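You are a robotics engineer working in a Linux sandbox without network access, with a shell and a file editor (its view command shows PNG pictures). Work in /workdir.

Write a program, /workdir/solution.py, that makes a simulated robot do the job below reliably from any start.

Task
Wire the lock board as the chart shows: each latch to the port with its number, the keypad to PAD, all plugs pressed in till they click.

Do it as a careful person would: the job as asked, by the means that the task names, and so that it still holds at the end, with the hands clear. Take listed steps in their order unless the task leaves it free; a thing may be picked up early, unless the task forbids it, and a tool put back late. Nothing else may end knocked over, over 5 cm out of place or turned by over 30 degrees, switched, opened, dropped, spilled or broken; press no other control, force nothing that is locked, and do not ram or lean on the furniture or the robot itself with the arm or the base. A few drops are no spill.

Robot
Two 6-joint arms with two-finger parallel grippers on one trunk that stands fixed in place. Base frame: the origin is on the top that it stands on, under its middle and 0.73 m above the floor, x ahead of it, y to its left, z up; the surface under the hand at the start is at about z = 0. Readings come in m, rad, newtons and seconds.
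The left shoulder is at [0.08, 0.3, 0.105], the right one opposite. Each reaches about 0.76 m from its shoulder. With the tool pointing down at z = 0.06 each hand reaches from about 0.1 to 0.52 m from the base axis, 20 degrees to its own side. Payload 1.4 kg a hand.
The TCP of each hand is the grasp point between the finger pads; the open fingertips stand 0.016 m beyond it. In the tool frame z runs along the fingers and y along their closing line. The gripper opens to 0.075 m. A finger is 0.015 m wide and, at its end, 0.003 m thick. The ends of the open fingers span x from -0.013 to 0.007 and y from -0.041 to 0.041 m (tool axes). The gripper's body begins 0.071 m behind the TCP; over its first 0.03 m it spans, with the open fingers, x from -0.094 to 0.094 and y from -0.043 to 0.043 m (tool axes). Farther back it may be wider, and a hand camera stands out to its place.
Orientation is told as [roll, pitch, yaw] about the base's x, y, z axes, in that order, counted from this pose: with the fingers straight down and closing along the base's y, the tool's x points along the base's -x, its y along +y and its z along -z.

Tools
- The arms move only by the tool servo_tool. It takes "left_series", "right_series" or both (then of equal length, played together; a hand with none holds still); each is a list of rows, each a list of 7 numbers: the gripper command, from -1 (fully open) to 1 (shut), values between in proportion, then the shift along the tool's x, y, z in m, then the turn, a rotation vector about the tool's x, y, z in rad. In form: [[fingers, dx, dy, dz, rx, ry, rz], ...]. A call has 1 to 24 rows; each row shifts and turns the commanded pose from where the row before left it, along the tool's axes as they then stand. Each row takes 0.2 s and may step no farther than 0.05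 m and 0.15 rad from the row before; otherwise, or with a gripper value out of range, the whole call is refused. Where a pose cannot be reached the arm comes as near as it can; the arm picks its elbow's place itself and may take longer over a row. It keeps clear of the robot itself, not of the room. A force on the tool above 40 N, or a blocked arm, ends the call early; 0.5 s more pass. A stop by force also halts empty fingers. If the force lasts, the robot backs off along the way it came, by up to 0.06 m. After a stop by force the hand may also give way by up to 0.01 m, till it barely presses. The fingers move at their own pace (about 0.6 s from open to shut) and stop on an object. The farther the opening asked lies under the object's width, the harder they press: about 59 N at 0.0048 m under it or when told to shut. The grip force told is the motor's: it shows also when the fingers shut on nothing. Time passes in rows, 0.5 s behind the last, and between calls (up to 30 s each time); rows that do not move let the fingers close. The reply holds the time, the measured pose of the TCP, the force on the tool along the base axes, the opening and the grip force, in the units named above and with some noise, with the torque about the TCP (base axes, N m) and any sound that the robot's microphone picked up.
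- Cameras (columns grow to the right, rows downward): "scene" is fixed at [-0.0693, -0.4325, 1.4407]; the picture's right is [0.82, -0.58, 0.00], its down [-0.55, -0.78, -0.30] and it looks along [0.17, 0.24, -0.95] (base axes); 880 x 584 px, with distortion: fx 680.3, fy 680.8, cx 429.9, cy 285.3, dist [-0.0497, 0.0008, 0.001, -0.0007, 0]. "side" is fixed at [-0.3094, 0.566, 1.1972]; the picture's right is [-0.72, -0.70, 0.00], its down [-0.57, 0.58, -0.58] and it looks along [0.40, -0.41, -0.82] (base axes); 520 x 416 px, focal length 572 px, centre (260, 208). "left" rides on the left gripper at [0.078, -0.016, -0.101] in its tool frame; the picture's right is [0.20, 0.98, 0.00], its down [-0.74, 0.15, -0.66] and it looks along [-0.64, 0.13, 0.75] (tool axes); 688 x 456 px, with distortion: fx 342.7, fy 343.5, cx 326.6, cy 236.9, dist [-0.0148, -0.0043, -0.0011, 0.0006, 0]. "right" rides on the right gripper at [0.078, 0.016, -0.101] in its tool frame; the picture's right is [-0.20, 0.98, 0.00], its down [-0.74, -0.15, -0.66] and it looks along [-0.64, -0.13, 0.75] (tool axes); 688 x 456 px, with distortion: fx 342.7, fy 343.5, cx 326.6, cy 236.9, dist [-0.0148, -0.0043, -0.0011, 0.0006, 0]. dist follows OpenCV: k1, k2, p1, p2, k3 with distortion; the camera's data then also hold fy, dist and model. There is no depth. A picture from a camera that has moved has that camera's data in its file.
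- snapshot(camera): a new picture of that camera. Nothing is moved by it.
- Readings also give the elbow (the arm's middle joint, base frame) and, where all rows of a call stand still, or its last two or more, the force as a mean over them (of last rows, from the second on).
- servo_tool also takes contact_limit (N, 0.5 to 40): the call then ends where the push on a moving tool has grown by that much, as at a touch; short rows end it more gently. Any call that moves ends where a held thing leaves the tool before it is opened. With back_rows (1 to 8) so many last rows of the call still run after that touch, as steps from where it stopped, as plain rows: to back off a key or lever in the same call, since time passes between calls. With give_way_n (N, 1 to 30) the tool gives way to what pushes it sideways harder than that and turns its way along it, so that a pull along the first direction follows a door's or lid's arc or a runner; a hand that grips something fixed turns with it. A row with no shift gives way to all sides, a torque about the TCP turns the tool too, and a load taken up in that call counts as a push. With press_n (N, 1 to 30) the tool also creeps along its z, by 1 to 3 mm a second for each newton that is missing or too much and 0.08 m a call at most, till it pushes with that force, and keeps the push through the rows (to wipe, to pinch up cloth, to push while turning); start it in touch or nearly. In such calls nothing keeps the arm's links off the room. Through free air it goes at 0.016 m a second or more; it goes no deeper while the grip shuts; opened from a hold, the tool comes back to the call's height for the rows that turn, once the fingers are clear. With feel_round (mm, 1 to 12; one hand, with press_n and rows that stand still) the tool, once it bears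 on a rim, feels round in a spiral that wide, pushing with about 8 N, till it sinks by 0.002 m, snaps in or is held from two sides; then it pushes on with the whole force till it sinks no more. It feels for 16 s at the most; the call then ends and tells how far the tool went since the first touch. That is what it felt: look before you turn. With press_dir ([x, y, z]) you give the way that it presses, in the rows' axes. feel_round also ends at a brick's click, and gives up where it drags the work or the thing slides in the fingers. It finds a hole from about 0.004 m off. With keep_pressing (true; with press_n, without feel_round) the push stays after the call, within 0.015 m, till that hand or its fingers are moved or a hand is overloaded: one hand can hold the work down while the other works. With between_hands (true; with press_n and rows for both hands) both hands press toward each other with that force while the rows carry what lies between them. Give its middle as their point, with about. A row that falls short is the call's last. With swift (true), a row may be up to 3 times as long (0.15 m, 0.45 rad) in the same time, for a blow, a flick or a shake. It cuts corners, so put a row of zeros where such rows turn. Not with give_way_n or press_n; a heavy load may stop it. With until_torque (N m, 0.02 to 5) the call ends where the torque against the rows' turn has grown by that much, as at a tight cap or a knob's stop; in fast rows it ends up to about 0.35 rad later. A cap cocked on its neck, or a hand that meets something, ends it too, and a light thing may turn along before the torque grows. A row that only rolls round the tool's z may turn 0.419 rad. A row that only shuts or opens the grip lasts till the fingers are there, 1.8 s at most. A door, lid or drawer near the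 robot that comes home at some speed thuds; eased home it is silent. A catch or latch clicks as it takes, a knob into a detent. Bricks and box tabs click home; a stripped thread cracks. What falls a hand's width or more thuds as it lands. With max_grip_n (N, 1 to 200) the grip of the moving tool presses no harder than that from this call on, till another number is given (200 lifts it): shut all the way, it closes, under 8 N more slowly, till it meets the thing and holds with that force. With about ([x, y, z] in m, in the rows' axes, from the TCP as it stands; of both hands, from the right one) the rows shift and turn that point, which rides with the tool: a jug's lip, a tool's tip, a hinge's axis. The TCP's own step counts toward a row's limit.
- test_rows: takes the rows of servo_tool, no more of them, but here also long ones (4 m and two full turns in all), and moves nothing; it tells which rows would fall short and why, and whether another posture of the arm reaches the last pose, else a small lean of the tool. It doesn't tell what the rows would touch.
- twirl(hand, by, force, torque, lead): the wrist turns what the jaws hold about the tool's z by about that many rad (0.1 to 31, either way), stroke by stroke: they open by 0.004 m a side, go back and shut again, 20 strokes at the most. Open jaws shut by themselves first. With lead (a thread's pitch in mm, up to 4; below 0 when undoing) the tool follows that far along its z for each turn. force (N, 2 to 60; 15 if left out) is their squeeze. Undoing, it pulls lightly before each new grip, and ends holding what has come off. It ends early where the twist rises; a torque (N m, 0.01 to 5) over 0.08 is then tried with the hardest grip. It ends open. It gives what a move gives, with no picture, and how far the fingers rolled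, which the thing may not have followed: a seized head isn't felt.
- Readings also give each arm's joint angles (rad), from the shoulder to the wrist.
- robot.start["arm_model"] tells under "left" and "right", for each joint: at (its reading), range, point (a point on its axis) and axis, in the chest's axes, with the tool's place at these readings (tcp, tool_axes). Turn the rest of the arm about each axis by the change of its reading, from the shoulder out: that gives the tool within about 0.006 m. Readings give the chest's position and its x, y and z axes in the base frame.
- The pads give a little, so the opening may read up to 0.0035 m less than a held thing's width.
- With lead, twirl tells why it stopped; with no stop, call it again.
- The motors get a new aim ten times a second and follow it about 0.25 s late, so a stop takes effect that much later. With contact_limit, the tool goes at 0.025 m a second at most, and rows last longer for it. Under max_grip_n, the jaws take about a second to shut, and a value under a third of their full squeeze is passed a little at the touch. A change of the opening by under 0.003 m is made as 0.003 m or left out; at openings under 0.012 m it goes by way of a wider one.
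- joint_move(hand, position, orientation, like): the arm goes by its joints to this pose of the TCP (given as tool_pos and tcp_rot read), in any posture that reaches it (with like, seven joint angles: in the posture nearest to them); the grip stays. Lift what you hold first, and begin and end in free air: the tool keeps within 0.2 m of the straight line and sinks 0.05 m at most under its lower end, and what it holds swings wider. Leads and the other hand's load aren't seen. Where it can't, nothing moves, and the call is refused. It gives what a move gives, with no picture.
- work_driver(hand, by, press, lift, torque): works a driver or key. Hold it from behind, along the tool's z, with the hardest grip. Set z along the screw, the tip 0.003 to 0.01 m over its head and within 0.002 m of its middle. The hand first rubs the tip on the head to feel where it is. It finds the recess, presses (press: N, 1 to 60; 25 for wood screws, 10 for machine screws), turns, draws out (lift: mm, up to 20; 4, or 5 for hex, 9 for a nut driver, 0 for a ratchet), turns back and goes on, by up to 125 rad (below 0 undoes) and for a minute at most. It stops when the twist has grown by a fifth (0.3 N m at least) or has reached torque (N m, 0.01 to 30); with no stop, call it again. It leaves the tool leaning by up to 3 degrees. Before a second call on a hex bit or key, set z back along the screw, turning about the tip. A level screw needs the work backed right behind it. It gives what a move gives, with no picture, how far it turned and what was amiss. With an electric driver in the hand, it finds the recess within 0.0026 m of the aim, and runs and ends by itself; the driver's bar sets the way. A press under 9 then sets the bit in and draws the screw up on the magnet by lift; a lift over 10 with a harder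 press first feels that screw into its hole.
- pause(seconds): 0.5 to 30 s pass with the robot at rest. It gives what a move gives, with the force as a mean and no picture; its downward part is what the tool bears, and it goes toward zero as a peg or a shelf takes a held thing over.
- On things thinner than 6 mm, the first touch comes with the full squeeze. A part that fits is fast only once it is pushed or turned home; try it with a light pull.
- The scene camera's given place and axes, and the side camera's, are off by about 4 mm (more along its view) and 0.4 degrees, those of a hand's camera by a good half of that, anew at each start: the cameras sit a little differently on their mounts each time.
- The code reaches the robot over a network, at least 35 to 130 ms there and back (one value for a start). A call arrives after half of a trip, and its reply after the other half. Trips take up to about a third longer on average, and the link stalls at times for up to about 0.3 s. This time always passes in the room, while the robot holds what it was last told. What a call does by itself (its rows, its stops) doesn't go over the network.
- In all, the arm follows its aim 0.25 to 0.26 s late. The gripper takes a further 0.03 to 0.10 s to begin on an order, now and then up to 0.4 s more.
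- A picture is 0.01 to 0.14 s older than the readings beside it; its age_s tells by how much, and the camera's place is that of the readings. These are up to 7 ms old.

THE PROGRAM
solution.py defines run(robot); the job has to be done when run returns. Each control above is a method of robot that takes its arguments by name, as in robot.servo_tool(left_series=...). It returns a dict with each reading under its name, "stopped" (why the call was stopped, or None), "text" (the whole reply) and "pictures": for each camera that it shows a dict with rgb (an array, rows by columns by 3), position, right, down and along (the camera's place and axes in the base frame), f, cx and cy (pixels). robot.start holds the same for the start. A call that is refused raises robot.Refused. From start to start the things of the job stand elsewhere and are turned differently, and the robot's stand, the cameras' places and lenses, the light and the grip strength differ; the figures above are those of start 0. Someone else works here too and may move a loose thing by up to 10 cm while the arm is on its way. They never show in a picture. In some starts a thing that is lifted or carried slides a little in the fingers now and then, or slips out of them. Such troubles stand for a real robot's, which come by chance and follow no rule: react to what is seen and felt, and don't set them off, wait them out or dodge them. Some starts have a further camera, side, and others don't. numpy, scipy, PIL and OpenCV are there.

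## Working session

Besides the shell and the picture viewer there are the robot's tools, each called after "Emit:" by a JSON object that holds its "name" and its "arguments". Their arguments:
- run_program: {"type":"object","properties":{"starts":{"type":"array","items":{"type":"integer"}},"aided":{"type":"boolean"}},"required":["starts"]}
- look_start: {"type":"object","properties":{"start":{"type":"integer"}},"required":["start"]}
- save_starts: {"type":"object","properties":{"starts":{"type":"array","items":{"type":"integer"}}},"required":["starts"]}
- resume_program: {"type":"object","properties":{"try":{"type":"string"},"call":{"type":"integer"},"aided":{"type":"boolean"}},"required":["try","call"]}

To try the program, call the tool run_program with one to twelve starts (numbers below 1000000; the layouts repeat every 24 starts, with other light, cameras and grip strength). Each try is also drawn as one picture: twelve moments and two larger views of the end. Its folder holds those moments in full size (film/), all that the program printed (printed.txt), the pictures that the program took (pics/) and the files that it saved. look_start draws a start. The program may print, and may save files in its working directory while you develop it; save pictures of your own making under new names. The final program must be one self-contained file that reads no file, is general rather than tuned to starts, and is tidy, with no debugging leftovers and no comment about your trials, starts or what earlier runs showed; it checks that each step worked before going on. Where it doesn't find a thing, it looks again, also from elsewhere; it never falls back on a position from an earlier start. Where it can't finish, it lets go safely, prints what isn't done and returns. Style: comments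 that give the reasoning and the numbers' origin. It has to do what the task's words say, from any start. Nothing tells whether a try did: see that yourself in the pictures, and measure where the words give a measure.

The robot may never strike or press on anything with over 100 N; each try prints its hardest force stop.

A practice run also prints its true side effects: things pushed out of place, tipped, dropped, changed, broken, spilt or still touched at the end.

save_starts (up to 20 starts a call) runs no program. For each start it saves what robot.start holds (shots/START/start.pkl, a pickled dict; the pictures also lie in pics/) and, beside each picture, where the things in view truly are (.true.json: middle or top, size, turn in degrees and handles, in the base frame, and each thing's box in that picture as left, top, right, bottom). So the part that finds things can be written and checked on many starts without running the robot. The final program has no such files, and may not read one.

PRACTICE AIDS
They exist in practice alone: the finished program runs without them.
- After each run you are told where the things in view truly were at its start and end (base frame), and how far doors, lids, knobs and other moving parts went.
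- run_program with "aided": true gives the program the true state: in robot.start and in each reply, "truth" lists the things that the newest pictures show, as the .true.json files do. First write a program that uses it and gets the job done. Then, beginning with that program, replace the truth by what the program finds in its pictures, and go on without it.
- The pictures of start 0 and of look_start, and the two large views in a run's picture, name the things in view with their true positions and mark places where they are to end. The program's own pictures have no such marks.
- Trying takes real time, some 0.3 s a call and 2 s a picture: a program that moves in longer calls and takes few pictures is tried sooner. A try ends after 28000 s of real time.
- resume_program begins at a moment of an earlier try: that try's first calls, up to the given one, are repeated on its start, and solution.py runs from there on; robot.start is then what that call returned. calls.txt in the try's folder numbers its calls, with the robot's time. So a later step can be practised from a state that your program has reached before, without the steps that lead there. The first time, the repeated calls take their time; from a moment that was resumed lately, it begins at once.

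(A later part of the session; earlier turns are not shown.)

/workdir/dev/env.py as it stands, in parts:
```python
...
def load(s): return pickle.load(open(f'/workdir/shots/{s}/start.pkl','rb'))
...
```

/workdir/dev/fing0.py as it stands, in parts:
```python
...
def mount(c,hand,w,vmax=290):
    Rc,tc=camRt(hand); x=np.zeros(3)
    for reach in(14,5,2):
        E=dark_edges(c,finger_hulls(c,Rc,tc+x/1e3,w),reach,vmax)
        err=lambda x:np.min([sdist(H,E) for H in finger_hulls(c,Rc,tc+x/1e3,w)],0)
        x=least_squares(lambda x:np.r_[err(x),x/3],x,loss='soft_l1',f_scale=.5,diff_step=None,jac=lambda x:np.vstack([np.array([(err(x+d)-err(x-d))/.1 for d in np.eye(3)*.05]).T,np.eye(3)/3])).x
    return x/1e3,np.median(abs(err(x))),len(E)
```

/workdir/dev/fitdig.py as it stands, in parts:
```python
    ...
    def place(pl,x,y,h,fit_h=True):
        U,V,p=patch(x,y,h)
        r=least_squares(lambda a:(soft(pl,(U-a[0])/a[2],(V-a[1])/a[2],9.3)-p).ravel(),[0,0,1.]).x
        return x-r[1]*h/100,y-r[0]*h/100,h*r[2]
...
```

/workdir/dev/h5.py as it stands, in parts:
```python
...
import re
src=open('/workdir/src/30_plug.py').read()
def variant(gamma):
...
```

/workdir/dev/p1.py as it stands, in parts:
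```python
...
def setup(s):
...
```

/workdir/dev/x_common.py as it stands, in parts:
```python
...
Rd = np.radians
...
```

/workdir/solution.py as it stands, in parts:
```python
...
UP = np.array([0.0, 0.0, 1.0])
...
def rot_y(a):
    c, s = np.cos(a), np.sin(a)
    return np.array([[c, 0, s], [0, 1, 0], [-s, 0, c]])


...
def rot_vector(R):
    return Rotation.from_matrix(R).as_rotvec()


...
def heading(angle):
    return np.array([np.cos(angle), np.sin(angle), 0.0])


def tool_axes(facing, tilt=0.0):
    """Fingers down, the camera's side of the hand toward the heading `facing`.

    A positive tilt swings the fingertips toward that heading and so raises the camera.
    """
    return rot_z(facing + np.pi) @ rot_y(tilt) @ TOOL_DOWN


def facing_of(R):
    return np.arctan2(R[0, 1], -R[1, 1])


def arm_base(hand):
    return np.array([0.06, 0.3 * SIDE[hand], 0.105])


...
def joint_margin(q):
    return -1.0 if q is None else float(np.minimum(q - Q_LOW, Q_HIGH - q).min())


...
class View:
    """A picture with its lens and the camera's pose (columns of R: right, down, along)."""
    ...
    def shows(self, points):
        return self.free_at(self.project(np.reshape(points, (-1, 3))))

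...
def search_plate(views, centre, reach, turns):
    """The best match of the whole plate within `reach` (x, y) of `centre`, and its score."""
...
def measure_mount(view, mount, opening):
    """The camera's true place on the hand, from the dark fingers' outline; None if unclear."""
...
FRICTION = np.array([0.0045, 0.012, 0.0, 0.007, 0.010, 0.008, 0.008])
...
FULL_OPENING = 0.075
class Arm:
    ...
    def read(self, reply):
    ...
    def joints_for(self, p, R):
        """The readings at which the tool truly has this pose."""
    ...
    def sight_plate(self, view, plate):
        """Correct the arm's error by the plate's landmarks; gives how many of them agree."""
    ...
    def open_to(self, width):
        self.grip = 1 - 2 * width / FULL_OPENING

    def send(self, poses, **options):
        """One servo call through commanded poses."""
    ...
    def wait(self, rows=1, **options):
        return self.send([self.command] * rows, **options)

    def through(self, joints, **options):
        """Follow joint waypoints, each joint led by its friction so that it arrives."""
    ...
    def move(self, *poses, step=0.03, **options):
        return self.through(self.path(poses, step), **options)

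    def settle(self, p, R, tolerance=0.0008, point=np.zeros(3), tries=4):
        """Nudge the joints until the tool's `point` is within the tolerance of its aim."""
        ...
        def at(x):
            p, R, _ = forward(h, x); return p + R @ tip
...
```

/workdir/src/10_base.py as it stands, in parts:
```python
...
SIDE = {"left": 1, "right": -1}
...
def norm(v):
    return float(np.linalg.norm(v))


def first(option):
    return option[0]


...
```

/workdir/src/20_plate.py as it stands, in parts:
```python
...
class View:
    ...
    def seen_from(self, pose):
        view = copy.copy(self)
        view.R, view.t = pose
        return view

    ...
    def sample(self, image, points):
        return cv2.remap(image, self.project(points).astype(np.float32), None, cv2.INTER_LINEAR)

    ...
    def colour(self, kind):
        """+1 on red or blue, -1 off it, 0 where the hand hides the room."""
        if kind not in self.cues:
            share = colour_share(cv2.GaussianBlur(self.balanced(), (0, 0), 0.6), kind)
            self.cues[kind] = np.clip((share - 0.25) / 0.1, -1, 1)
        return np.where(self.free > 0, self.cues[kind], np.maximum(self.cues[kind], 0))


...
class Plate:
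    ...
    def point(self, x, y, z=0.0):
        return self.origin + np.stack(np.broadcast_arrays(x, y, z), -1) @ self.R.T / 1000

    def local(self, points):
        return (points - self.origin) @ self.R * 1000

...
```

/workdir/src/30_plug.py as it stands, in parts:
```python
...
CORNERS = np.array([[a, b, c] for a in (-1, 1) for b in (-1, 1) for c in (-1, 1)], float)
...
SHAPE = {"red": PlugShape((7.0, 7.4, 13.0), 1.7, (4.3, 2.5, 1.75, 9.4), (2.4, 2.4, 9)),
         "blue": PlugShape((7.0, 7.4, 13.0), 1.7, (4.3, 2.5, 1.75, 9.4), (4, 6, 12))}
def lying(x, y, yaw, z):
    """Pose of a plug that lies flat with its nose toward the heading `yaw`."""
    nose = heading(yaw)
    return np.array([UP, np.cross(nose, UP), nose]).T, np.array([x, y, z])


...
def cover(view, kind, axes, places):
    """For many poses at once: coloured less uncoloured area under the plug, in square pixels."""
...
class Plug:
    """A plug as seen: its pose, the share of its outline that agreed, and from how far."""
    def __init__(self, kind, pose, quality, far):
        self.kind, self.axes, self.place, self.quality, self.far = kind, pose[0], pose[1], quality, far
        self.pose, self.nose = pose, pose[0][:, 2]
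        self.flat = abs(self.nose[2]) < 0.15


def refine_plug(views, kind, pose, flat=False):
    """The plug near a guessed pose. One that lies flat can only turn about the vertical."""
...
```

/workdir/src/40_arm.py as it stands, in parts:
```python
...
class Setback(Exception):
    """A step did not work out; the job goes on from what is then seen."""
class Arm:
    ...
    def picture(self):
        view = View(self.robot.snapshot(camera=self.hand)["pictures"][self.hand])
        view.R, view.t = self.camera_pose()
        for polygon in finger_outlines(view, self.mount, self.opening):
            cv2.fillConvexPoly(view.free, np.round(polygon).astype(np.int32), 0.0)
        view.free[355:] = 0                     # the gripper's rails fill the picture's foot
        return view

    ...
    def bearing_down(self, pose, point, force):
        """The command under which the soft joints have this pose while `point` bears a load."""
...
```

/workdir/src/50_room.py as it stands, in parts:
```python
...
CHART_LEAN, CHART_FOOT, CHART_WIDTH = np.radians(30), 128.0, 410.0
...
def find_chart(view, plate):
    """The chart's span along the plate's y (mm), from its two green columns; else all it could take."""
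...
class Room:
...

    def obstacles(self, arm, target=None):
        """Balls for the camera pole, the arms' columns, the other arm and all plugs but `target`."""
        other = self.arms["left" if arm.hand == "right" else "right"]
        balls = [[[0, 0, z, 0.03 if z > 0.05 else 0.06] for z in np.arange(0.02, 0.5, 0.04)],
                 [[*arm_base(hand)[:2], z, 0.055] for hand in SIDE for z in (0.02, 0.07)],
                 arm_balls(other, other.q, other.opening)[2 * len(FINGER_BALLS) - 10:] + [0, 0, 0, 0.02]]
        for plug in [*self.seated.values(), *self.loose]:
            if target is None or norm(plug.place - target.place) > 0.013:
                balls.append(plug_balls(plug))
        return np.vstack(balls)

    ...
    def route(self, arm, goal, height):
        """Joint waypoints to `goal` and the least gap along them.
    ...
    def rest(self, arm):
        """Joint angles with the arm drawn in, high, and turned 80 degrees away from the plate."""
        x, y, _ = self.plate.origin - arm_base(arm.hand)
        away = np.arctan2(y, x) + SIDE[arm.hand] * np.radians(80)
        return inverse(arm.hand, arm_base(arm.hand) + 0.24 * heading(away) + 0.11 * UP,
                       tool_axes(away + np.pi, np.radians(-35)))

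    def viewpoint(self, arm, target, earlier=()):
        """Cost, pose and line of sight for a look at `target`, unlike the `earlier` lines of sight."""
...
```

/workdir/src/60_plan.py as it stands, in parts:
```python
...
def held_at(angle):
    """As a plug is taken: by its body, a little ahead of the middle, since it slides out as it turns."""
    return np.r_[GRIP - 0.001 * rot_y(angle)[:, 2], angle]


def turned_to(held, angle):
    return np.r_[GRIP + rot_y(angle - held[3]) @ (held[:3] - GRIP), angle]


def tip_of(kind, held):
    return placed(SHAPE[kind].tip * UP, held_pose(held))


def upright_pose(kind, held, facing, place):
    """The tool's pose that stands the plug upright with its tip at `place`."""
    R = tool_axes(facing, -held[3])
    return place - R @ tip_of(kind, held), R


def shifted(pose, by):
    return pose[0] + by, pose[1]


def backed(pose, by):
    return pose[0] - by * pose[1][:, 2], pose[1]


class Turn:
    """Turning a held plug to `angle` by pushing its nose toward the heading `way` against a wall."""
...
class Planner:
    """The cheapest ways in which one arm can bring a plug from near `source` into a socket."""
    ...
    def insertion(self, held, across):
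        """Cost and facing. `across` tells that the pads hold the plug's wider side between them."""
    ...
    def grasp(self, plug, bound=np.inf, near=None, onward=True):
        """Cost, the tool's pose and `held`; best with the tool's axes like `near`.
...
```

```bash
cd /workdir/dev; cat > p2.py <<'E'
from p1 import *
def blue_plugs(view,plate):
    X,Y=np.mgrid[-400:100:3.0,-680:-300:3.0]
    P=plate.point(X,Y,-11).reshape(-1,3)
    m=view.sample(view.colour('blue'),P[None])[0]>0.3
    P=P[m]
    if len(P)==0: return []
    ax=np.array([lying(0,0,np.pi+Rd(d),0)[0] for d in range(-50,51,10)])
    sc=cover(view,'blue',np.tile(ax,(len(P),1,1)),np.repeat(P,len(ax),0)).reshape(len(P),-1)
    out=[]
    for _ in range(2):
        i,j=np.unravel_index(sc.argmax(),sc.shape)
        if sc[i,j]<30: break
        out.append(Plug('blue',(ax[j],P[i]),1,.2)); sc[np.linalg.norm(P-P[i],axis=1)<0.03]=-1e9
    return out
for s in map(int,sys.argv[1:]):
    st,room,arms,views=setup(s); plate=room.plate
    room.loose+=blue_plugs(views[0],plate)
    out=f'start {s} {plate.origin[:2]} chart {room.chart[0]:.0f} {room.chart[1]:.0f} park '+' '.join(f'{room.route(a,room.rest(a),0.17)[1]:.3f}' for a in arms.values())
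    for a in arms.values(): a.q=room.rest(a)
    out+=' view '+' '.join(f'{room.viewpoint(a,plate.point(-20,40*SIDE[a.hand]))[0]:.1f}' for a in arms.values())+'\n   '
    for pl in sorted(room.loose,key=lambda p:(p.kind,plate.local(p.place)[1]>0,-p.place[0])):
        L=plate.local(pl.place)
        so='keypad' if pl.kind=='blue' else 'latch 1' if L[1]>0 else 'latch 2'
        c=[Planner(room,a,pl.kind,so,pl.place).grasp(pl) for a in arms.values()]
        out+=f' {pl.kind[0]}({L[0]:.0f},{L[1]:.0f}):{c[0][0]:.1f}/{c[1][0]:.1f}'
    out+='\n    sockets'
    for so in ('PAD','port 1','port 4','port 6'):
        out+=f' {so} '+'/'.join(f"{Planner(room,a,'blue' if so=='PAD' else 'red',so,plate.point(0,0)).insertion(held_at(Rd(15)),True)[0]:.1f}" for a in arms.values())
    print(out,flush=True)
E
export OMP_NUM_THREADS=1; (python3 p2.py 0 1 2 3 4 5 6 7 8 9 10 11 > /tmp/a.txt & python3 p2.py 12 13 14 15 16 17 18 19 20 21 22 23 > /tmp/b.txt; wait); cat /tmp/a.txt /tmp/b.txt
```

```text
start 0 [ 0.4013 -0.0457] chart -155 295 park inf inf view 4.3 3.8
    b(-304,-452):inf/4.6 b(-307,-500):inf/4.6 r(-58,-292):inf/4.1 r(-104,-291):inf/4.2 r(-147,-331):inf/4.3 r(-192,-348):inf/4.3 r(103,305):5.6/inf r(60,327):4.8/inf r(-69,306):4.4/inf r(-115,320):4.4/inf r(-222,225):4.6/11.5 r(-269,235):4.5/11.3
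    sockets PAD 0.7/0.7 port 1 1.2/1.2 port 4 inf/0.8 port 6 0.8/0.4
start 1 [0.4137 0.2479] chart -135 315 park inf inf view 3.9 4.9
    b(-286,-392):6.0/5.1 b(-292,-440):7.3/5.1 r(-76,-267):5.4/6.4 r(-124,-271):5.3/6.2 r(-241,-265):4.6/6.2 r(-285,-246):4.5/6.2 r(95,270):7.5/inf r(47,274):5.9/inf r(-90,334):4.8/inf r(-138,330):4.5/inf r(-197,319):4.3/inf r(-240,297):4.2/inf
    sockets PAD 0.8/inf port 1 0.8/inf port 4 0.9/inf port 6 0.4/inf
start 2 [0.4119 0.2581] chart -190 260 park inf inf view 4.0 5.0
    b(-229,-437):7.3/5.1 b(-232,-389):5.9/5.1 r(106,-303):12.3/7.0 r(-81,-326):6.0/6.7 r(-135,-337):5.5/6.4 r(-266,-190):4.5/6.4 r(-314,-184):4.5/6.4 r(73,286):7.9/inf r(26,297):5.8/inf r(-60,310):4.6/inf r(-106,297):4.4/inf r(-268,213):4.2/inf
    sockets PAD 0.8/inf port 1 0.8/inf port 4 0.9/inf port 6 0.4/inf
start 3 [0.4023 0.2631] chart -140 310 park inf inf view 4.0 5.0
    b(-262,-413):6.3/5.1 b(-274,-458):7.5/5.1 r(-54,-334):7.2/6.9 r(-97,-312):5.4/6.7 r(-232,-254):4.5/6.4 r(-280,-252):4.5/6.4 r(83,307):8.0/inf r(37,321):7.9/inf r(-76,326):4.5/inf r(-118,303):4.2/inf r(-227,194):4.1/inf r(-274,185):4.2/inf
    sockets PAD 0.8/inf port 1 0.8/inf port 4 0.9/inf port 6 0.4/inf
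start 4 [0.4104 0.255 ] chart -250 200 park inf inf view 4.0 5.0
    b(-238,-482):7.2/5.1 b(-247,-434):7.0/5.1 r(-70,-343):7.6/6.7 r(-124,-330):5.5/6.5 r(-172,-282):5.2/6.2 r(-217,-298):5.1/6.3 r(81,307):7.0/inf r(35,291):5.9/inf r(-59,316):5.1/inf r(-99,342):5.1/inf r(-247,243):4.2/inf r(-294,250):4.2/inf
    sockets PAD 0.8/inf port 1 0.8/inf port 4 0.9/inf port 6 0.4/inf
start 5 [0.4142 0.2682] chart -315 315 park inf inf view 4.0 5.0
    b(-259,-500):5.0/5.5 b(-283,-446):4.9/5.3 r(-61,-335):7.5/8.0 r(-108,-327):5.5/7.8 r(-153,-330):5.3/7.7 r(-201,-320):5.2/7.6 r(127,267):inf/inf r(85,289):8.5/inf r(-58,338):4.7/inf r(-97,310):4.2/inf r(-218,253):4.2/inf r(-263,238):4.2/inf
    sockets PAD 0.8/inf port 1 0.8/inf port 4 0.9/inf port 6 0.4/inf
start 6 [0.4153 0.2478] chart -250 200 park inf inf view 3.9 4.9
    b(-283,-365):5.8/5.0 b(-301,-407):6.8/5.1 r(-55,-281):5.7/6.3 r(-102,-289):5.4/6.3 r(-249,-255):4.6/6.2 r(-295,-266):4.6/6.2 r(23,306):5.8/inf r(-25,299):5.1/inf r(-81,302):4.5/inf r(-128,295):4.4/inf r(-242,178):4.2/inf r(-289,187):4.2/inf
    sockets PAD 0.8/inf port 1 0.8/inf port 4 0.9/inf port 6 0.4/inf
start 7 [0.4027 0.2565] chart -220 230 park inf inf view 4.0 4.9
    b(-82,-479):10.7/5.0 b(-82,-527):inf/5.0 r(-67,-309):5.6/6.0 r(-114,-321):5.4/5.9 r(-183,-316):5.2/6.3 r(-231,-319):5.2/6.3 r(41,330):6.9/inf r(-5,316):5.3/inf r(-57,324):4.8/inf r(-104,314):4.5/inf r(-253,218):4.2/inf r(-293,246):4.2/inf
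    sockets PAD 0.8/inf port 1 0.8/inf port 4 0.9/inf port 6 0.4/inf
start 8 [0.4083 0.2544] chart -315 315 park inf inf view 4.0 4.9
    b(-49,-515):inf/5.1 b(-67,-470):inf/5.1 r(-61,-288):5.5/6.1 r(-108,-299):5.3/6.1 r(-194,-274):4.8/6.2 r(-240,-290):4.8/6.2 r(19,281):5.3/inf r(-26,298):5.2/inf r(-68,313):4.6/inf r(-115,304):4.4/inf r(-195,302):4.4/inf r(-242,310):4.4/inf
    sockets PAD 0.8/inf port 1 0.8/inf port 4 0.9/inf port 6 0.4/inf
start 9 [0.4139 0.2637] chart -290 160 park inf inf view 4.0 5.0
    b(-127,-488):11.0/5.1 b(-136,-533):inf/5.1 r(-51,-327):8.1/6.6 r(-99,-333):5.7/6.5 r(-240,-212):4.5/6.9 r(-288,-208):4.5/6.9 r(106,287):8.0/inf r(59,296):7.9/inf r(-71,322):5.2/inf r(-119,321):4.7/inf r(-272,166):4.3/inf r(-320,174):4.3/inf
    sockets PAD 0.8/inf port 1 0.8/inf port 4 0.9/inf port 6 0.4/inf
start 10 [ 0.4153 -0.0325] chart -290 160 park inf inf view 4.3 3.9
    b(-295,-437):inf/4.7 r(-57,-299):inf/4.1 r(-105,-290):inf/4.2 r(-151,-321):inf/4.3 r(-198,-317):inf/4.3 r(90,254):4.7/inf r(43,261):4.4/inf r(-58,309):4.4/inf r(-106,312):4.4/inf r(-152,311):4.4/inf r(-200,305):4.4/inf
    sockets PAD 0.7/0.7 port 1 1.2/1.4 port 4 inf/0.9 port 6 0.8/0.4
start 11 [ 0.4046 -0.1035] chart -315 315 park inf inf view 4.7 4.0
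    b(-283,-410):inf/4.6 b(-310,-371):inf/4.7 r(-114,-267):inf/4.1 r(-162,-261):inf/4.1 r(-203,-274):inf/4.2 r(-250,-283):inf/4.2 r(58,291):5.0/inf r(17,316):4.8/inf r(-76,312):4.6/inf r(-122,325):4.6/inf r(-163,303):4.7/14.2 r(-210,293):4.8/10.4
    sockets PAD 1.0/0.7 port 1 inf/1.1 port 4 inf/0.8 port 6 inf/0.4
start 12 [0.3552 0.1993] chart -195 255 park inf inf view 3.8 4.8
    b(-55,-485):inf/4.7 b(-70,-530):inf/4.7 r(143,-290):inf/5.2 r(-43,-288):6.4/4.9 r(-91,-288):5.4/4.9 r(-150,-313):5.4/4.9 r(-198,-316):5.3/4.9 r(9,273):4.2/inf r(-39,281):4.2/inf r(-76,276):4.0/inf r(-124,277):4.0/inf r(-288,281):4.0/inf
    sockets PAD 0.7/inf port 1 0.7/inf port 4 0.9/inf port 6 0.5/inf
start 13 [0.4039 0.2553] chart -345 105 park inf inf view 4.0 4.9
    b(-274,-446):4.4/5.1 b(-298,-404):4.3/5.1 r(-47,-310):6.5/5.9 r(-91,-330):5.7/5.7 r(-188,-277):4.8/6.2 r(-236,-283):4.7/6.2 r(159,254):10.9/inf r(118,279):8.7/inf r(-49,330):5.2/inf r(-97,337):5.0/inf r(-260,173):4.2/inf r(-302,197):4.2/inf
    sockets PAD 0.8/inf port 1 0.8/inf port 4 0.9/inf port 6 0.4/inf
start 14 [0.4093 0.2524] chart -200 250 park inf inf view 3.9 4.9
    b(-133,-500):inf/5.0 b(-145,-545):inf/5.0 r(-88,-273):5.3/6.4 r(-136,-269):5.0/6.2 r(-246,-247):4.6/6.1 r(-290,-267):4.6/6.2 r(21,292):5.4/inf r(-20,303):5.2/inf r(-70,306):5.0/inf r(-115,318):4.7/inf r(-258,179):4.2/inf r(-305,187):4.2/inf
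    sockets PAD 0.8/inf port 1 0.8/inf port 4 0.9/inf port 6 0.4/inf
start 15 [0.4044 0.2556] chart -315 315 park inf inf view 4.0 4.9
    b(-256,-464):7.1/5.1 b(-265,-419):4.7/5.1 r(-76,-317):5.7/6.5 r(-123,-306):5.3/6.3 r(-164,-329):5.3/6.4 r(-211,-317):5.1/6.3 r(84,299):8.2/inf r(42,322):8.0/inf r(-78,311):4.5/inf r(-125,303):4.4/inf r(-170,290):4.3/inf r(-217,278):4.2/inf
    sockets PAD 0.8/inf port 1 0.8/inf port 4 0.9/inf port 6 0.4/inf
start 16 [0.4262 0.0037] chart -285 165 park inf inf view 3.9 4.0
    b(-244,-515):inf/4.4 r(-100,-330):inf/4.4 r(-146,-315):inf/4.4 r(-197,-302):inf/4.4 r(-243,-287):inf/4.6 r(28,278):4.7/inf r(-18,292):4.6/inf r(-84,270):4.4/inf r(-132,270):4.3/inf r(-209,293):4.4/inf r(-256,287):4.6/inf
    sockets PAD 0.7/0.7 port 1 1.0/inf port 4 inf/1.1 port 6 0.7/0.5
start 17 [0.4073 0.2515] chart -265 185 park inf inf view 3.9 4.9
    b(-91,-503):inf/5.0 b(-112,-545):inf/5.0 r(-71,-288):5.4/6.4 r(-118,-296):5.3/6.3 r(-161,-288):5.2/6.2 r(-209,-291):4.9/6.2 r(43,303):6.6/inf r(-5,298):5.3/inf r(-79,320):4.5/inf r(-124,305):4.4/inf r(-238,238):4.1/inf r(-283,220):4.1/inf
    sockets PAD 0.8/inf port 1 0.8/inf port 4 0.9/inf port 6 0.4/inf
start 18 [0.416  0.0537] chart -200 250 park inf inf view 3.9 4.4
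    b(-286,-518):inf/4.6 b(-295,-470):inf/4.7 r(-62,-282):inf/4.5 r(-110,-282):inf/4.4 r(-178,-301):inf/4.5 r(-224,-314):inf/4.5 r(42,334):4.1/inf r(-4,321):4.1/inf r(-66,272):4.2/inf r(-114,278):4.2/inf r(-211,270):4.3/inf r(-259,274):4.4/inf
    sockets PAD 0.7/0.8 port 1 0.8/inf port 4 1.2/inf port 6 0.6/0.5
start 19 [0.4007 0.2555] chart -200 250 park inf inf view 4.0 4.9
    b(-160,-527):inf/5.0 b(-184,-485):6.9/5.0 r(-73,-348):8.2/5.9 r(-85,-269):5.2/6.3 r(-120,-359):6.1/5.8 r(-133,-273):5.1/6.1 r(21,328):6.0/inf r(-18,299):4.2/inf r(-70,283):4.6/inf r(-118,299):4.5/inf r(-259,221):4.2/inf r(-306,230):4.2/inf
    sockets PAD 0.8/inf port 1 0.8/inf port 4 0.9/inf port 6 0.4/inf
start 20 [ 0.3943 -0.046 ] chart -260 190 park inf inf view 4.3 3.8
    b(-31,-515):inf/4.9 b(-55,-476):inf/4.7 r(-58,-281):inf/4.0 r(-106,-273):inf/4.1 r(-141,-285):inf/4.2 r(-188,-285):inf/4.3 r(85,319):4.7/inf r(38,330):4.4/inf r(-61,321):4.4/inf r(-105,302):4.5/inf r(-198,286):4.4/16.2 r(-245,276):6.2/inf
    sockets PAD 0.7/0.7 port 1 1.1/1.2 port 4 inf/0.8 port 6 0.8/0.4
start 21 [0.4123 0.261 ] chart -145 305 park inf inf view 4.0 5.0
    b(-46,-566):inf/5.1 b(-70,-524):inf/5.1 r(-74,-328):6.2/7.0 r(-121,-325):5.4/6.9 r(-167,-343):5.4/6.8 r(-214,-334):5.2/6.8 r(37,309):7.3/inf r(-11,309):5.4/inf r(-53,319):5.2/inf r(-98,334):5.1/inf r(-241,200):4.2/inf r(-286,217):4.2/inf
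    sockets PAD 0.8/inf port 1 0.8/inf port 4 0.9/inf port 6 0.4/inf
start 22 [0.4115 0.2551] chart -250 200 park inf inf view 4.0 5.0
    b(-226,-407):4.4/5.2 b(-256,-371):4.3/5.2 r(-97,-296):5.4/6.6 r(-139,-273):4.6/6.4 r(-254,-224):4.5/6.3 r(-302,-216):4.5/6.3 r(28,309):6.2/inf r(-17,325):5.4/inf r(-79,276):4.5/inf r(-127,274):4.4/inf r(-171,328):4.4/inf r(-216,312):4.4/inf
    sockets PAD 0.8/inf port 1 0.8/inf port 4 0.9/inf port 6 0.4/inf
start 23 [0.4233 0.245 ] chart -315 315 park inf inf view 3.9 4.9
    b(-289,-404):4.7/5.2 b(-307,-359):4.4/5.2 r(-96,-295):5.6/6.5 r(-144,-294):5.4/6.4 r(-296,-206):4.6/6.3 r(-339,-226):5.1/6.3 r(70,324):7.2/inf r(24,312):6.5/inf r(-123,291):4.5/inf r(-171,288):4.4/inf r(-261,230):4.1/inf r(-306,214):4.2/inf
    sockets PAD 0.8/inf port 1 0.8/inf port 4 0.9/inf port 6 0.4/inf
```

```bash
cd /workdir; cat > src/70_job.py <<'E'
# ---------------------------------------------------------------------------
# The job
# ---------------------------------------------------------------------------

# The blue lead may lie on the red ones, so it goes first. Far latches go before near ones,
# whose cords would arch in the hand's way.
WIRING = [("blue", "keypad", "PAD")] + [("red", f"latch {n}", f"port {n}") for n in (2, 4, 6, 1, 3, 5)]
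HIGH, LOW = 0.16, 0.10          # the TCP's height on its way: over the cords, or with a lead that is tied
SURE = 0.6                      # the share of a plug's outline that has to agree; a cord reaches 0.57
LIGHT_GRIP = 1.5                # N: holds a plug, yet lets 2 to 4 N at its nose turn it


def off_ray(view, through, point):
    """How far a point lies from the line of sight through another."""
    return norm(np.cross(point - view.t, through - view.t)) / norm(through - view.t)


def are_mates(a, b):
    """Whether two plugs lie as those of an untouched lead do: level, parallel and side by side."""
    between = b.place - a.place
    return (a.flat and b.flat and a.nose @ b.nose > 0.9 and 0.03 < norm(between) < 0.065
            and abs(between @ a.nose) < 0.015)


class Job:
    def __init__(self, robot):
        self.robot = robot
        self.arms = {hand: Arm(robot, hand) for hand in SIDE}
        self.room = None
        self.active = None          # the arm that is away from its rest
        self.spots = []             # where the scene camera sees red or blue that no hand has looked at
        self.taken_from = None      # the pose at which the plug in the hand was taken
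        self.sighted = set()

    # -- getting about

    def prepare(self):
        """Find the plate, check the hand cameras' mounts and clear the view."""
        for hand, arm in self.arms.items():
            place = measure_mount(View(self.robot.start["pictures"][hand]), arm.mount, arm.opening)
            if place is not None:
                arm.mount = arm.mount[0], place
        turns = np.radians(np.arange(-12, 13, 2))
        plate, _ = search_plate([View(self.robot.start["pictures"]["scene"])], (0.4, 0.05), (0.15, 0.35), turns)
        self.room = Room(plate, self.arms)
        for arm in sorted(self.arms.values(), key=lambda arm: -self.room.route(arm, self.room.rest(arm), HIGH)[1]):
            self.park(arm)
        view = self.overview()
        self.room.plate, score = search_plate([view], (0.4, 0.05), (0.15, 0.35), turns)
        self.room.chart = find_chart(view, self.room.plate)
        self.note_spots(view)

    def overview(self):
        return View(self.robot.snapshot(camera="scene")["pictures"]["scene"])

    def note_spots(self, view):
        self.spots = []
        for kind in SHAPE:
            depth = cv2.distanceTransform((view.colour(kind) > 0).astype(np.uint8), cv2.DIST_L2, 5)
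            rows, cols = np.nonzero((depth >= cv2.dilate(depth, np.ones((5, 5)))) & (depth > 1.9) & (depth < 7))
            if len(rows):
                rays = view.rays(np.c_[cols, rows])
                places = view.t + rays * (0.007 - view.t[2]) / rays[:, 2:]
                self.spots += [(kind, place) for place in places if self.room.on_bench(place)]

    def travel(self, arm, pose, height):
        goal = arm.joints_for(*pose)
        if joint_margin(goal) < 0:
            raise Setback(f"the {arm.hand} arm does not reach")
        self.go(arm, goal, height)

    def go(self, arm, goal, height):
        joints, gap = self.room.route(arm, goal, height)
        if gap < 0:
            # No lean clears that line, so go by way of the rest, where the arm is drawn in.
            between = self.room.rest(arm)
            between[0] = arm.q[0]
            arm.through(self.room.route(arm, between, height)[0])
            joints, _ = self.room.route(arm, goal, height)
        arm.through(joints)

    def park(self, arm):
        arm.open_to(FULL_OPENING)
        self.go(arm, self.room.rest(arm), HIGH)

    def use(self, arm):
        """Only one arm is out at a time. Before its first work it finds itself by the plate."""
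        if self.active not in (None, arm):
            self.park(self.active)
        self.active = arm
        earlier = []
        while arm.hand not in self.sighted:
            _, pose, ray = self.room.viewpoint(arm, self.room.plate.point(-20, 50 * SIDE[arm.hand]), earlier)
            if pose is None or len(earlier) > 4:
                raise Setback(f"the {arm.hand} hand does not see the plate")
            earlier.append(ray)
            self.travel(arm, pose, HIGH)
            if arm.sight_plate(arm.picture(), self.room.plate):
                self.sighted.add(arm.hand)

    def look(self, arm):
        view = arm.picture()
        arm.sight_plate(view, self.room.plate)
        return view

    # -- finding plugs

    def look_at(self, target, earlier):
        """A picture of that place by the hand that gets there best, from a new side."""
        options = [(*self.room.viewpoint(arm, target, earlier), arm) for arm in self.arms.values()]
        _, pose, ray, arm = min(options, key=lambda option: option[0] + 1.5 * (option[3] is not self.active))
        if pose is None:
            return None
        earlier.append(ray)
        self.use(arm)
        arm.open_to(FULL_OPENING)
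        self.travel(arm, pose, HIGH)
        return self.look(arm)

    def loose_in(self, view, kind, centre, radius, level=0.012):
        """The plugs near `centre` that are in no socket."""
        seated = [plug.place for plug in self.room.seated.values() if plug.kind == kind]

        def wanted(place):
            return norm(place - centre) < radius and all(off_ray(view, place, other) > 0.009 for other in seated)

        return [plug for plug in plugs_in(view, kind, wanted, level)
                if plug.quality > SURE and -0.015 < plug.place[2] < 0.1 and self.room.on_bench(plug.place)
                and all(norm(plug.place - other) > 0.015 for other in seated)]

    def remember(self, view, kind, centre, radius):
        """Bring the list of loose plugs up to date for the part of the bench that the view shows well."""
        def shown(place):
            return (norm(place - centre) < radius and norm(place - view.t) < 0.42
                    and view.shows(place + 0.02 * CORNERS * [1, 1, 0]).all())

        found = self.loose_in(view, kind, centre, radius)
        self.room.loose = [old for old in self.room.loose if old.kind != kind or not shown(old.place)
                           and all(norm(old.place - new.place) > 0.025 for new in found)] + found
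        self.spots = [(colour, place) for colour, place in self.spots if colour != kind or not shown(place)]
        return found

    def best_of(self, plugs, kind, socket):
        """Cost, plug, planner and grasp pose: the cheapest way to get one of the plugs into the socket."""
        hole, best = self.room.plate.point(*SOCKETS[socket]), (np.inf, None, None, None)
        for plug in sorted(plugs, key=lambda plug: norm(plug.place - hole)):
            for arm in self.arms.values():
                extra = 12 * norm(plug.place - hole) + 0.5 * (arm is not self.active) + plug.trouble
                planner = Planner(self.room, arm, kind, socket, plug.place)
                cost, pose, _ = planner.grasp(plug, best[0] - extra)
                best = min(best, (cost + extra, plug, planner, pose), key=first)
        return best

    def find_spare(self, kind, socket):
        """The best plug of an unused lead for the socket."""
        plate, hole = self.room.plate, self.room.plate.point(*SOCKETS[socket])
        side = np.sign(SOCKETS[socket][1])
        ring = [plate.point(x, s * y, -11) for s in (side, -side) for y in (290, 460) for x in (-200, 0)]
        earlier = []
        for search in range(2 + len(ring)):
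            if search == 1:
                self.rest()
                self.note_spots(self.overview())
            while True:
                spots = [place for colour, place in self.spots
                         if colour == kind and (search > 0 or plate.local(place)[1] * side > 0)]
                if not spots:
                    break
                near = min(spots, key=lambda place: norm(place - hole))
                group = [place for place in spots if norm(place - near) < 0.2]
                target = (np.min(group, 0) + np.max(group, 0)) / 2
                view = self.look_at(target, [])
                self.spots = [spot for spot in self.spots if spot[1] is not near]
                if view:
                    self.remember(view, kind, target, 0.3)
            view = self.look_at(ring[search - 2], earlier) if search > 1 else None
            if view:
                self.remember(view, kind, ring[search - 2], 0.3)
            best = self.best_of([plug for plug in self.room.loose if plug.kind == kind], kind, socket)
            if best[1]:
                return best[1:]
        raise Setback(f"no {kind} lead is in reach for {socket}")

    def find_partner(self, kind, socket, tied):
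        """The free end of the lead whose other plug sits in the socket `tied`."""
        anchor = self.room.seated[tied]
        spares = [plug for plug in self.room.loose if plug.kind == kind and plug.spare]
        earlier = []
        # The free end mostly stands 50 to 90 mm from the other; its cord reaches 0.28 m.
        around = [0.04 * anchor.trail] * 3 + [0.13 * heading(a) for a in np.arange(4) * np.pi / 2 + 0.8]
        for offset in around:
            target = anchor.place * [1, 1, 0.5] + offset
            view = self.look_at(target, earlier)
            if view is None:
                continue
            found = self.remember(view, kind, anchor.place, 0.26)
            for plug in found:
                plug.spare = (any(are_mates(plug, other) for other in found)
                              or plug.flat and any(norm(plug.place - old.place) < 0.015 for old in spares))
            ends = [plug for plug in found if not plug.spare]
            if ends:
                end = min(ends, key=lambda plug: norm(plug.place - anchor.place) + 0.1 * plug.flat - 0.2 * plug.quality)
                best = self.best_of([end], kind, socket)
                if best[1]:
                    return best[1:]
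        raise Setback(f"the free end of the lead in {tied} is not in sight or in reach")

    def track(self, view, plug):
        """The same plug in a new picture."""
        others = [other.place for other in self.room.loose if other is not plug]
        seen = [refine_plug([view], plug.kind, plug.pose, plug.flat)]
        if seen[0].quality < 0.78:
            seen += [new for new in self.loose_in(view, plug.kind, plug.place, 0.06, plug.place[2])
                     if all(norm(new.place - other) > min(0.015, norm(new.place - plug.place)) for other in others)]
        new = max(seen, key=lambda new: new.quality - 4 * norm(new.place - plug.place))
        self.room.loose = [other for other in self.room.loose if other is not plug]
        if new.quality < 0.5:
            raise Setback("the plug is no longer where it was")
        new.spare = False
        self.room.loose.append(new)
        return new

    # -- handling a plug

    def pick(self, plug, planner, pose):
        """Close in on the plug with a new look at each stage, take it and lift it; gives `held`."""
        arm, stages, stage = planner.arm, (0.055, 0.018, 0.0), 0
        self.use(arm)
        arm.open_to(PICK_OPENING)
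        self.travel(arm, backed(pose, stages[0]), HIGH)
        for _ in range(9):
            plug = self.track(self.look(arm), plug)
            _, pose, held = planner.grasp(plug, near=arm.pose[1])
            if pose is None:
                raise Setback("the plug can't be taken as it lies")
            turn = norm(rot_vector(arm.pose[1].T @ pose[1]))
            off = norm((pose[1].T @ (arm.at(GRIP) - pose[0]) - GRIP)[:2]) + 0.015 * turn
            if turn > 0.6 or stage == 1 and off > 0.016:
                stage = 0
                arm.move(backed(arm.pose, 0.02))
                self.travel(arm, backed(pose, stages[0]), LOW)
            elif off > (0.025, 0.007)[stage]:
                arm.move(backed(pose, stages[stage]))
            else:
                stage += 1
                arm.move(backed(pose, stages[stage] + 0.012), backed(pose, stages[stage]), step=0.012)
                if stage == 2:
                    break
        else:
            raise Setback("the plug keeps moving")
        arm.settle(pose, GRIP, 0.002, 1)
        arm.open_to(0)
        arm.wait(max_grip_n=200)
        self.taken_from = pose
        self.room.loose = [other for other in self.room.loose if other is not plug and not are_mates(plug, other)]
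        self.check_grip(arm)
        arm.move(backed(pose, stages[0]))
        return self.see_held(arm, plug.kind, held, (0.006, 0.006, 0.45))

    @staticmethod
    def check_grip(arm):
        if not 0.0122 < arm.opening < 0.0157:
            raise Setback("the fingers hold no plug by its body")

    def see_held(self, arm, kind, guess, reach):
        self.check_grip(arm)
        view = self.look(arm).seen_from(arm.mount)
        held, quality = fit_held(view, kind, guess, reach)
        if quality < 0.6:
            held, quality = max((held, quality), fit_held(view, kind, guess, (0.009, 0.009, 0.7)), key=lambda fit: fit[1])
        if quality < 0.4:
            raise Setback("the plug sits badly in the fingers")
        return held

    def turn(self, arm, turn, height):
        """Turn the plug in the fingers against a wall; gives the new `held`."""
        kind = turn.kind
        self.travel(arm, shifted(turn.pose(0, -0.006), 0.03 * UP), height)
        held = self.see_held(arm, kind, turn.held, (0.003, 0.003, 0.2))
        turn = Turn(kind, held, turn.angle, turn.spot, turn.way)
        start = turn.pose(0, -0.005)
        arm.move(shifted(start, 0.015 * UP), start, step=0.012)
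        arm.settle(start, tip_of(kind, held), 0.0012, 2)
        arm.wait(2, max_grip_n=LIGHT_GRIP)
        push = 0.002
        arm.move(*[turn.pose(share, push) for share in np.linspace(0, 1, 8)], step=0.005)
        held = turned_to(held, turn.angle) + [0, 0, 0.002, 0]
        for _ in range(2):
            held = self.see_held(arm, kind, held, (0.005, 0.005, 0.4))
            short = turn.sense * (held[3] - turn.angle)
            if short < np.radians(6):
                break
            push += min(0.022 * short, 0.005)
            arm.move(turn.pose(1, push))
        arm.wait(2, max_grip_n=200)
        clear = shifted(arm.pose, -0.003 * heading(turn.way))
        arm.move(clear, shifted(clear, 0.03 * UP))
        return self.see_held(arm, kind, held, (0.003, 0.003, 0.25))

    def push(self, arm, kind, held, facing, place):
        """Push straight down at `place` in steps of force until it clicks; tells whether it did."""
        tip, hole_level = tip_of(kind, held), place[2]
        arm.heard = ""
        arm.move(upright_pose(kind, held, facing, place))
        lead = np.clip(arm.command - arm.q, -FRICTION, FRICTION)
        # A plug snaps in at 15 to 22 N, 9 mm deep; from about 27 N on it slides in the fingers.
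        for depth, force in ((0.004, 11), (0.009, 19), (0.009, 26)):
            goal = arm.bearing_down(upright_pose(kind, held, facing, place - depth * UP), tip, force) + lead
            arm.send([*np.linspace(arm.command, goal, 5)[1:], goal])
            if "snap" in arm.heard or hole_level - arm.at(tip)[2] < 0.0022:
                break
        arm.send([(arm.command + arm.q) / 2, arm.q])
        return "snap" in arm.heard

    def insert(self, arm, kind, socket, held, facing, height):
        hole = self.room.plate.point(*SOCKETS[socket])
        self.travel(arm, upright_pose(kind, held, facing, hole + 0.03 * UP), height)
        held = self.see_held(arm, kind, held, (0.003, 0.003, 0.2))
        for ahead in (0, 0, 0.002, -0.002):
            aim = hole + ahead * heading(facing)
            arm.move(upright_pose(kind, held, facing, aim + 0.008 * UP), step=0.012)
            held = self.see_held(arm, kind, held, (0.002, 0.002, 0.12))
            over = upright_pose(kind, held, facing, aim + 0.003 * UP)
            arm.move(over)
            arm.settle(over, tip_of(kind, held), 0.001, 3)
            if self.push(arm, kind, held, facing, aim):
                return held
            arm.move(shifted(arm.pose, 0.012 * UP), step=0.004)
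        raise Setback(f"the plug does not click into {socket}")

    def release(self, arm):
        arm.open_to(RELEASE_OPENING)
        for _ in range(3):
            arm.wait(2, max_grip_n=200)
            if arm.opening > 0.022:
                break
        self.taken_from = None
        arm.move(shifted(arm.pose, 0.02 * UP), backed(shifted(arm.pose, 0.02 * UP), 0.025), step=0.015)

    def connect(self, kind, socket, tied):
        """Put a plug into the socket: a new lead's, or the free end of the one in the socket `tied`."""
        plug, planner, pose = self.find_partner(kind, socket, tied) if tied else self.find_spare(kind, socket)
        arm, height = planner.arm, LOW if tied else HIGH
        held = self.pick(plug, planner, pose)
        across = arm.opening + arm.squeeze / 59000 > 0.0144
        planner.obstacles = self.room.obstacles(arm)
        for _ in range(3):
            cost, turn, facing = planner.way(held, across)
            if facing is None:
                raise Setback("the plug can't be pushed in as it is held")
            if turn is None:
                break
            held = self.turn(arm, turn, height)
            height = LOW
        else:
            raise Setback("the plug does not turn in the fingers")
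        self.insert(arm, kind, socket, held, facing, height)
        seated = Plug(kind, (tool_axes(facing), planner.hole + SHAPE[kind].half[2] * UP), 1.0, 0.0)
        seated.trail = -heading(facing)
        self.room.seated[socket] = seated
        self.release(arm)

    def rest(self):
        if self.active:
            self.park(self.active)
        self.active = None

    def recover(self):
        """Put down whatever the hand holds where it was taken, and rise."""
        arm = self.active
        if arm is None:
            return
        if self.taken_from and arm.opening > 0.005:
            pose, self.taken_from = self.taken_from, None
            arm.wait(max_grip_n=200)
            self.travel(arm, backed(pose, 0.055), LOW)
            arm.move(backed(pose, 0.02))
        self.release(arm)

    def next_step(self):
        for kind, a, b in sorted(WIRING, key=lambda lead: not any(end in self.room.seated for end in lead[1:])):
            for socket, other in ((a, b), (b, a)):
                if socket not in self.room.seated:
                    return kind, socket, other if other in self.room.seated else None
        return None

    def work(self):
        setbacks = 0
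        while self.next_step() and setbacks < 8:
            try:
                self.connect(*self.next_step())
            except Setback as why:
                setbacks += 1
                print("Trying again:", why)
                self.recover()
        self.rest()
E
cat > src/90_run.py <<'E'
def run(robot):
    job = Job(robot)
    job.prepare()
    job.work()
E
python3 - <<'E'
p='/workdir/src/50_room.py'; s=open(p).read()
s=s.replace('''    def obstacles(self, arm, target=None):''','''    def on_bench(self, place):
        """Whether a place belongs to this work: within the arms' reach, off chart and neighbour."""
        x, y, _ = self.plate.local(place)
        return (min(norm(place - arm_base(hand)) for hand in SIDE) < 0.66 and place[0] > 0 and y < 470
                and not (x > CHART_FOOT + 25 and self.chart[0] + 20 < y < self.chart[1] - 20))

    def obstacles(self, arm, target=None):''')
open(p,'w').write(s)
p='/workdir/src/30_plug.py'; s=open(p).read()
s=s.replace('''        self.flat = abs(self.nose[2]) < 0.15
''','''        self.flat = abs(self.nose[2]) < 0.15
        self.spare, self.trouble = True, 0.0
''')
open(p,'w').write(s)
E
cat > dev/dbg.py <<'E'
import pickle, time, traceback, os, functools
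np.set_printoptions(precision=1, suppress=True, linewidth=220)
D = np.degrees
G = dict(calls=0, t=0.0, n=0, job=None, w0=time.time(), view=None, truth=None)

def log(*a):
    with open("log.txt", "a") as f:
        print(f"[{G['calls']:4d} {G['t']:6.1f} w{time.time() - G['w0']:4.0f}]", *a, file=f)

class Proxy:
    def __init__(self, robot):
        self._r = robot; self.start = robot.start; self.Refused = robot.Refused
    def __getattr__(self, name):
        def call(**kw):
            r = getattr(self._r, name)(**kw)
            G['calls'] += 1; G['t'] = r.get("time_s", G['t'])
            if r.get("heard") or r.get("stopped"): log("   !!", name, "heard", r.get("heard"), "stopped", r.get("stopped"))
            if name == "snapshot": G['truth'] = r.get("truth")
            return r
        return call

def loc(p): return G['job'].room.plate.local(p) + [0, 0, 18]
def hs(h): return f"(x{h[0]*1000:.1f} y{h[1]*1000:.1f} z{h[2]*1000:.1f} a{D(h[3]):.0f})"
def ps(p): return f"{p.kind[0]}{loc(p.place)} hd{D(np.arctan2(p.nose[1], p.nose[0])):.0f} tl{D(np.arccos(-p.nose[2])):.0f} q{p.quality:.2f}"
def pos(pose): return f"{loc(pose[0])} f{D(facing_of(pose[1])):.0f} t{D(np.arcsin(pose[1][:, 2] @ heading(facing_of(pose[1])))):.0f} r{D(np.arcsin(pose[1][2, 1])):.0f}"
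def near_truth(arm, p):
    out = []
    for t in G['truth'] or []:
        if t["name"].endswith("plug"):
            c = np.array(t["centre"]) + arm.error[8:11]
            if norm(c - p) < 0.025: out.append(f"TRUE{loc(c)} hd{t['yaw'] - 90:.0f} tl{t['tilt']}")
    return " ".join(out)

def wrap_method(cls, name, before=None, after=None):
    old = getattr(cls, name)
    @functools.wraps(old)
    def new(self, *a, **k):
        if before: before(self, *a, **k)
        r = old(self, *a, **k)
        if after: after(self, r, *a, **k)
        return r
    setattr(cls, name, new)

def save_view(arm, view):
    G['n'] += 1; G['view'] = view
    os.makedirs("v", exist_ok=True)
    pickle.dump(dict(png=cv2.imencode(".png", view.rgb)[1], K=view.K, dist=view.dist, R=view.R, t=view.t, hand=arm.hand, mount=arm.mount,
                     opening=arm.opening, truth=G['truth'], error=arm.error.copy(), plate=(G['job'].room.plate.origin, G['job'].room.plate.yaw), pose=arm.pose), open(f"v/{G['n']:03d}.pkl", "wb"))

_sp = Arm.sight_plate
def sight(self, view, plate):
    p0 = self.at(GRIP); n = _sp(self, view, plate); save_view(self, view)
    log(f"  v{G['n']} {self.hand} {pos(self.pose)} marks {n} d{(self.at(GRIP) - p0) * 1000}")
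    return n
Arm.sight_plate = sight

_fh = fit_held
def fit_held(view, kind, guess, reach):
    h, q = _fh(view, kind, guess, reach); arm = G['job'].active
    log(f"    held {hs(h)} q{q:.2f} guess {hs(guess)} open {arm.opening*1000:.1f}/{arm.squeeze} tip {loc(arm.at(tip_of(kind, h)))} mid {loc(arm.at(h[:3]))}", near_truth(arm, arm.at(h[:3])))
    return h, q

_pi = plugs_in
def plugs_in(*a, **k):
    t = time.process_time(); r = _pi(*a, **k)
    log(f"    plugs ({time.process_time() - t:.1f}s)", "; ".join(ps(p) for p in r)); return r

def checkpoint(job, *a):
    robot = job.robot
    job.robot = None
    for arm in job.arms.values(): arm.robot = None; arm.reply = {k: v for k, v in arm.reply.items() if k != "pictures"}
    def plain(o):
        if isinstance(o, (Job, Arm, Room, Plate, Plug)): return ("OBJ", type(o).__name__, id(o), plain(o.__dict__))
        if isinstance(o, dict): return {k: plain(v) for k, v in o.items()}
        if isinstance(o, list): return [plain(v) for v in o]
        return o
    pickle.dump((plain(job), G['calls'], G['n']), open(f"cp{G['calls']:04d}.pkl", "wb"))
    job.robot = robot
    for arm in job.arms.values(): arm.robot = robot
    log("=== CONNECT", *a)

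def restore(path, robot):
    data, G['calls'], G['n'] = pickle.load(open(path, "rb")); made = {}
    def live(o):
        if isinstance(o, tuple) and len(o) == 4 and isinstance(o[0], str) and o[0] == "OBJ":
            if o[2] not in made:
                cls = globals()[o[1]]; made[o[2]] = cls.__new__(cls); made[o[2]].__dict__.update(live(o[3]))
            return made[o[2]]
        if isinstance(o, dict): return {k: live(v) for k, v in o.items()}
        if isinstance(o, list): return [live(v) for v in o]
        return o
    job = live(data); job.robot = robot
    for k, v in Job(robot).__dict__.items(): job.__dict__.setdefault(k, v)
    for arm in job.arms.values(): arm.robot = robot
    return job

wrap_method(Job, "connect", before=checkpoint)
wrap_method(Job, "prepare", after=lambda s, r: log("plate", s.room.plate.origin * 1000, D(s.room.plate.yaw), "chart", s.room.chart, "spots", [(k[0], loc(p)[:2].round()) for k, p in s.spots], "mounts", [a.mount[1] * 1000 for a in s.arms.values()]))
wrap_method(Job, "best_of", after=lambda s, r, plugs, *a: log(f"  best of {len(plugs)}: {r[0]:.1f}", *((ps(r[1]), r[2].arm.hand, pos(r[3])) if r[1] else ())))
wrap_method(Job, "track", after=lambda s, r, *a: log("    track", ps(r), near_truth(s.active, r.place)))
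wrap_method(Job, "turn", before=lambda s, arm, t, h: log(f"  TURN {hs(t.held)} -> {D(t.angle):.0f} at {loc(t.spot)} way {D(t.way):.0f} tilts {D(t.first_tilt):.0f} {D(t.last_tilt):.0f}"))
wrap_method(Job, "insert", before=lambda s, arm, kind, socket, held, facing, *a: log(f"  INSERT {socket} {hs(held)} facing {D(facing):.0f}"))
wrap_method(Job, "recover", before=lambda s: log("  RECOVER", traceback.format_exc().strip().splitlines()[-1]))
wrap_method(Planner, "grasp", after=lambda s, r, plug, *a, **k: k.get("near") is not None and log(f"    grasp {r[0]:.1f}", *((pos(r[1]), hs(r[2])) if r[1] else ())))
_push = Job.push
def push(self, arm, kind, held, facing, place, *a, **k):
    tip = tip_of(kind, held); send = arm.send
    hole = min((self.room.plate.point(*s) for s in SOCKETS.values()), key=lambda h: norm(h - place))
    def logged(*a, **k):
        send(*a, **k); log("      push tip", (arm.at(tip) - hole) * 1000, "F", np.array(arm.reply[arm.hand + "_ft_force"]), "axis", D((arm.pose[1] @ rot_y(held[3]))[:2, 2]))
    log("      over tip", (arm.at(tip) - hole) * 1000)
    arm.send = logged
    try: return _push(self, arm, kind, held, facing, place, *a, **k)
    finally: del arm.send
Job.push = push
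_route = Room.route
def route(self, arm, goal, height):
    j, g = _route(self, arm, goal, height)
    if g < 0.008: log(f"    route gap {g*1000:.0f}")
    return j, g
Room.route = route

class Enough(BaseException): pass

def run(robot):
    robot = Proxy(robot); G['w0'] = time.time()
    try:
        if RESUME:
            job = G['job'] = restore(RESUME, robot)
        else:
            job = G['job'] = Job(robot)
        if LIMIT:
            count = [0]
            def stop(*a):
                count[0] += 1
                if count[0] > LIMIT: checkpoint(job, "stop"); raise Enough
            wrap_method(Job, "connect", before=stop)
        if not RESUME: job.prepare()
        job.work()
    except Enough:
        pass
    except Exception:
        log(traceback.format_exc()); print(traceback.format_exc()[-600:])
    log("END seated", list(job.room.seated)); print("seated", len(job.room.seated), "t", G['t'], "wall", round(time.time() - G['w0']))
E
cat > dev/mk.py <<'E'
# usage: mk.py [limit] [checkpoint]   (debug build)    |   mk.py final
import glob,sys
a=sys.argv[1:]
files=sorted(glob.glob('/workdir/src/[0-8]*.py'))
if a and a[0]=='final':
    text="\n\n\n".join(open(f).read().strip("\n") for f in files+['/workdir/src/90_run.py'])+"\n"
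else:
    text="\n\n\n".join(open(f).read().strip("\n") for f in files+['/workdir/dev/dbg.py']+a[2:])+"\n"
    text+=f"LIMIT={int(a[0]) if a else 0}\nRESUME={('/workdir/runs/'+a[1]) if len(a)>1 and a[1]!='-' else None!r}\n"
compile(text,'solution.py','exec')
open('/workdir/solution.py','w').write(text)
print(len(text.splitlines()),'lines')
E
python3 dev/mk.py 4
```

```text
1796 lines
```

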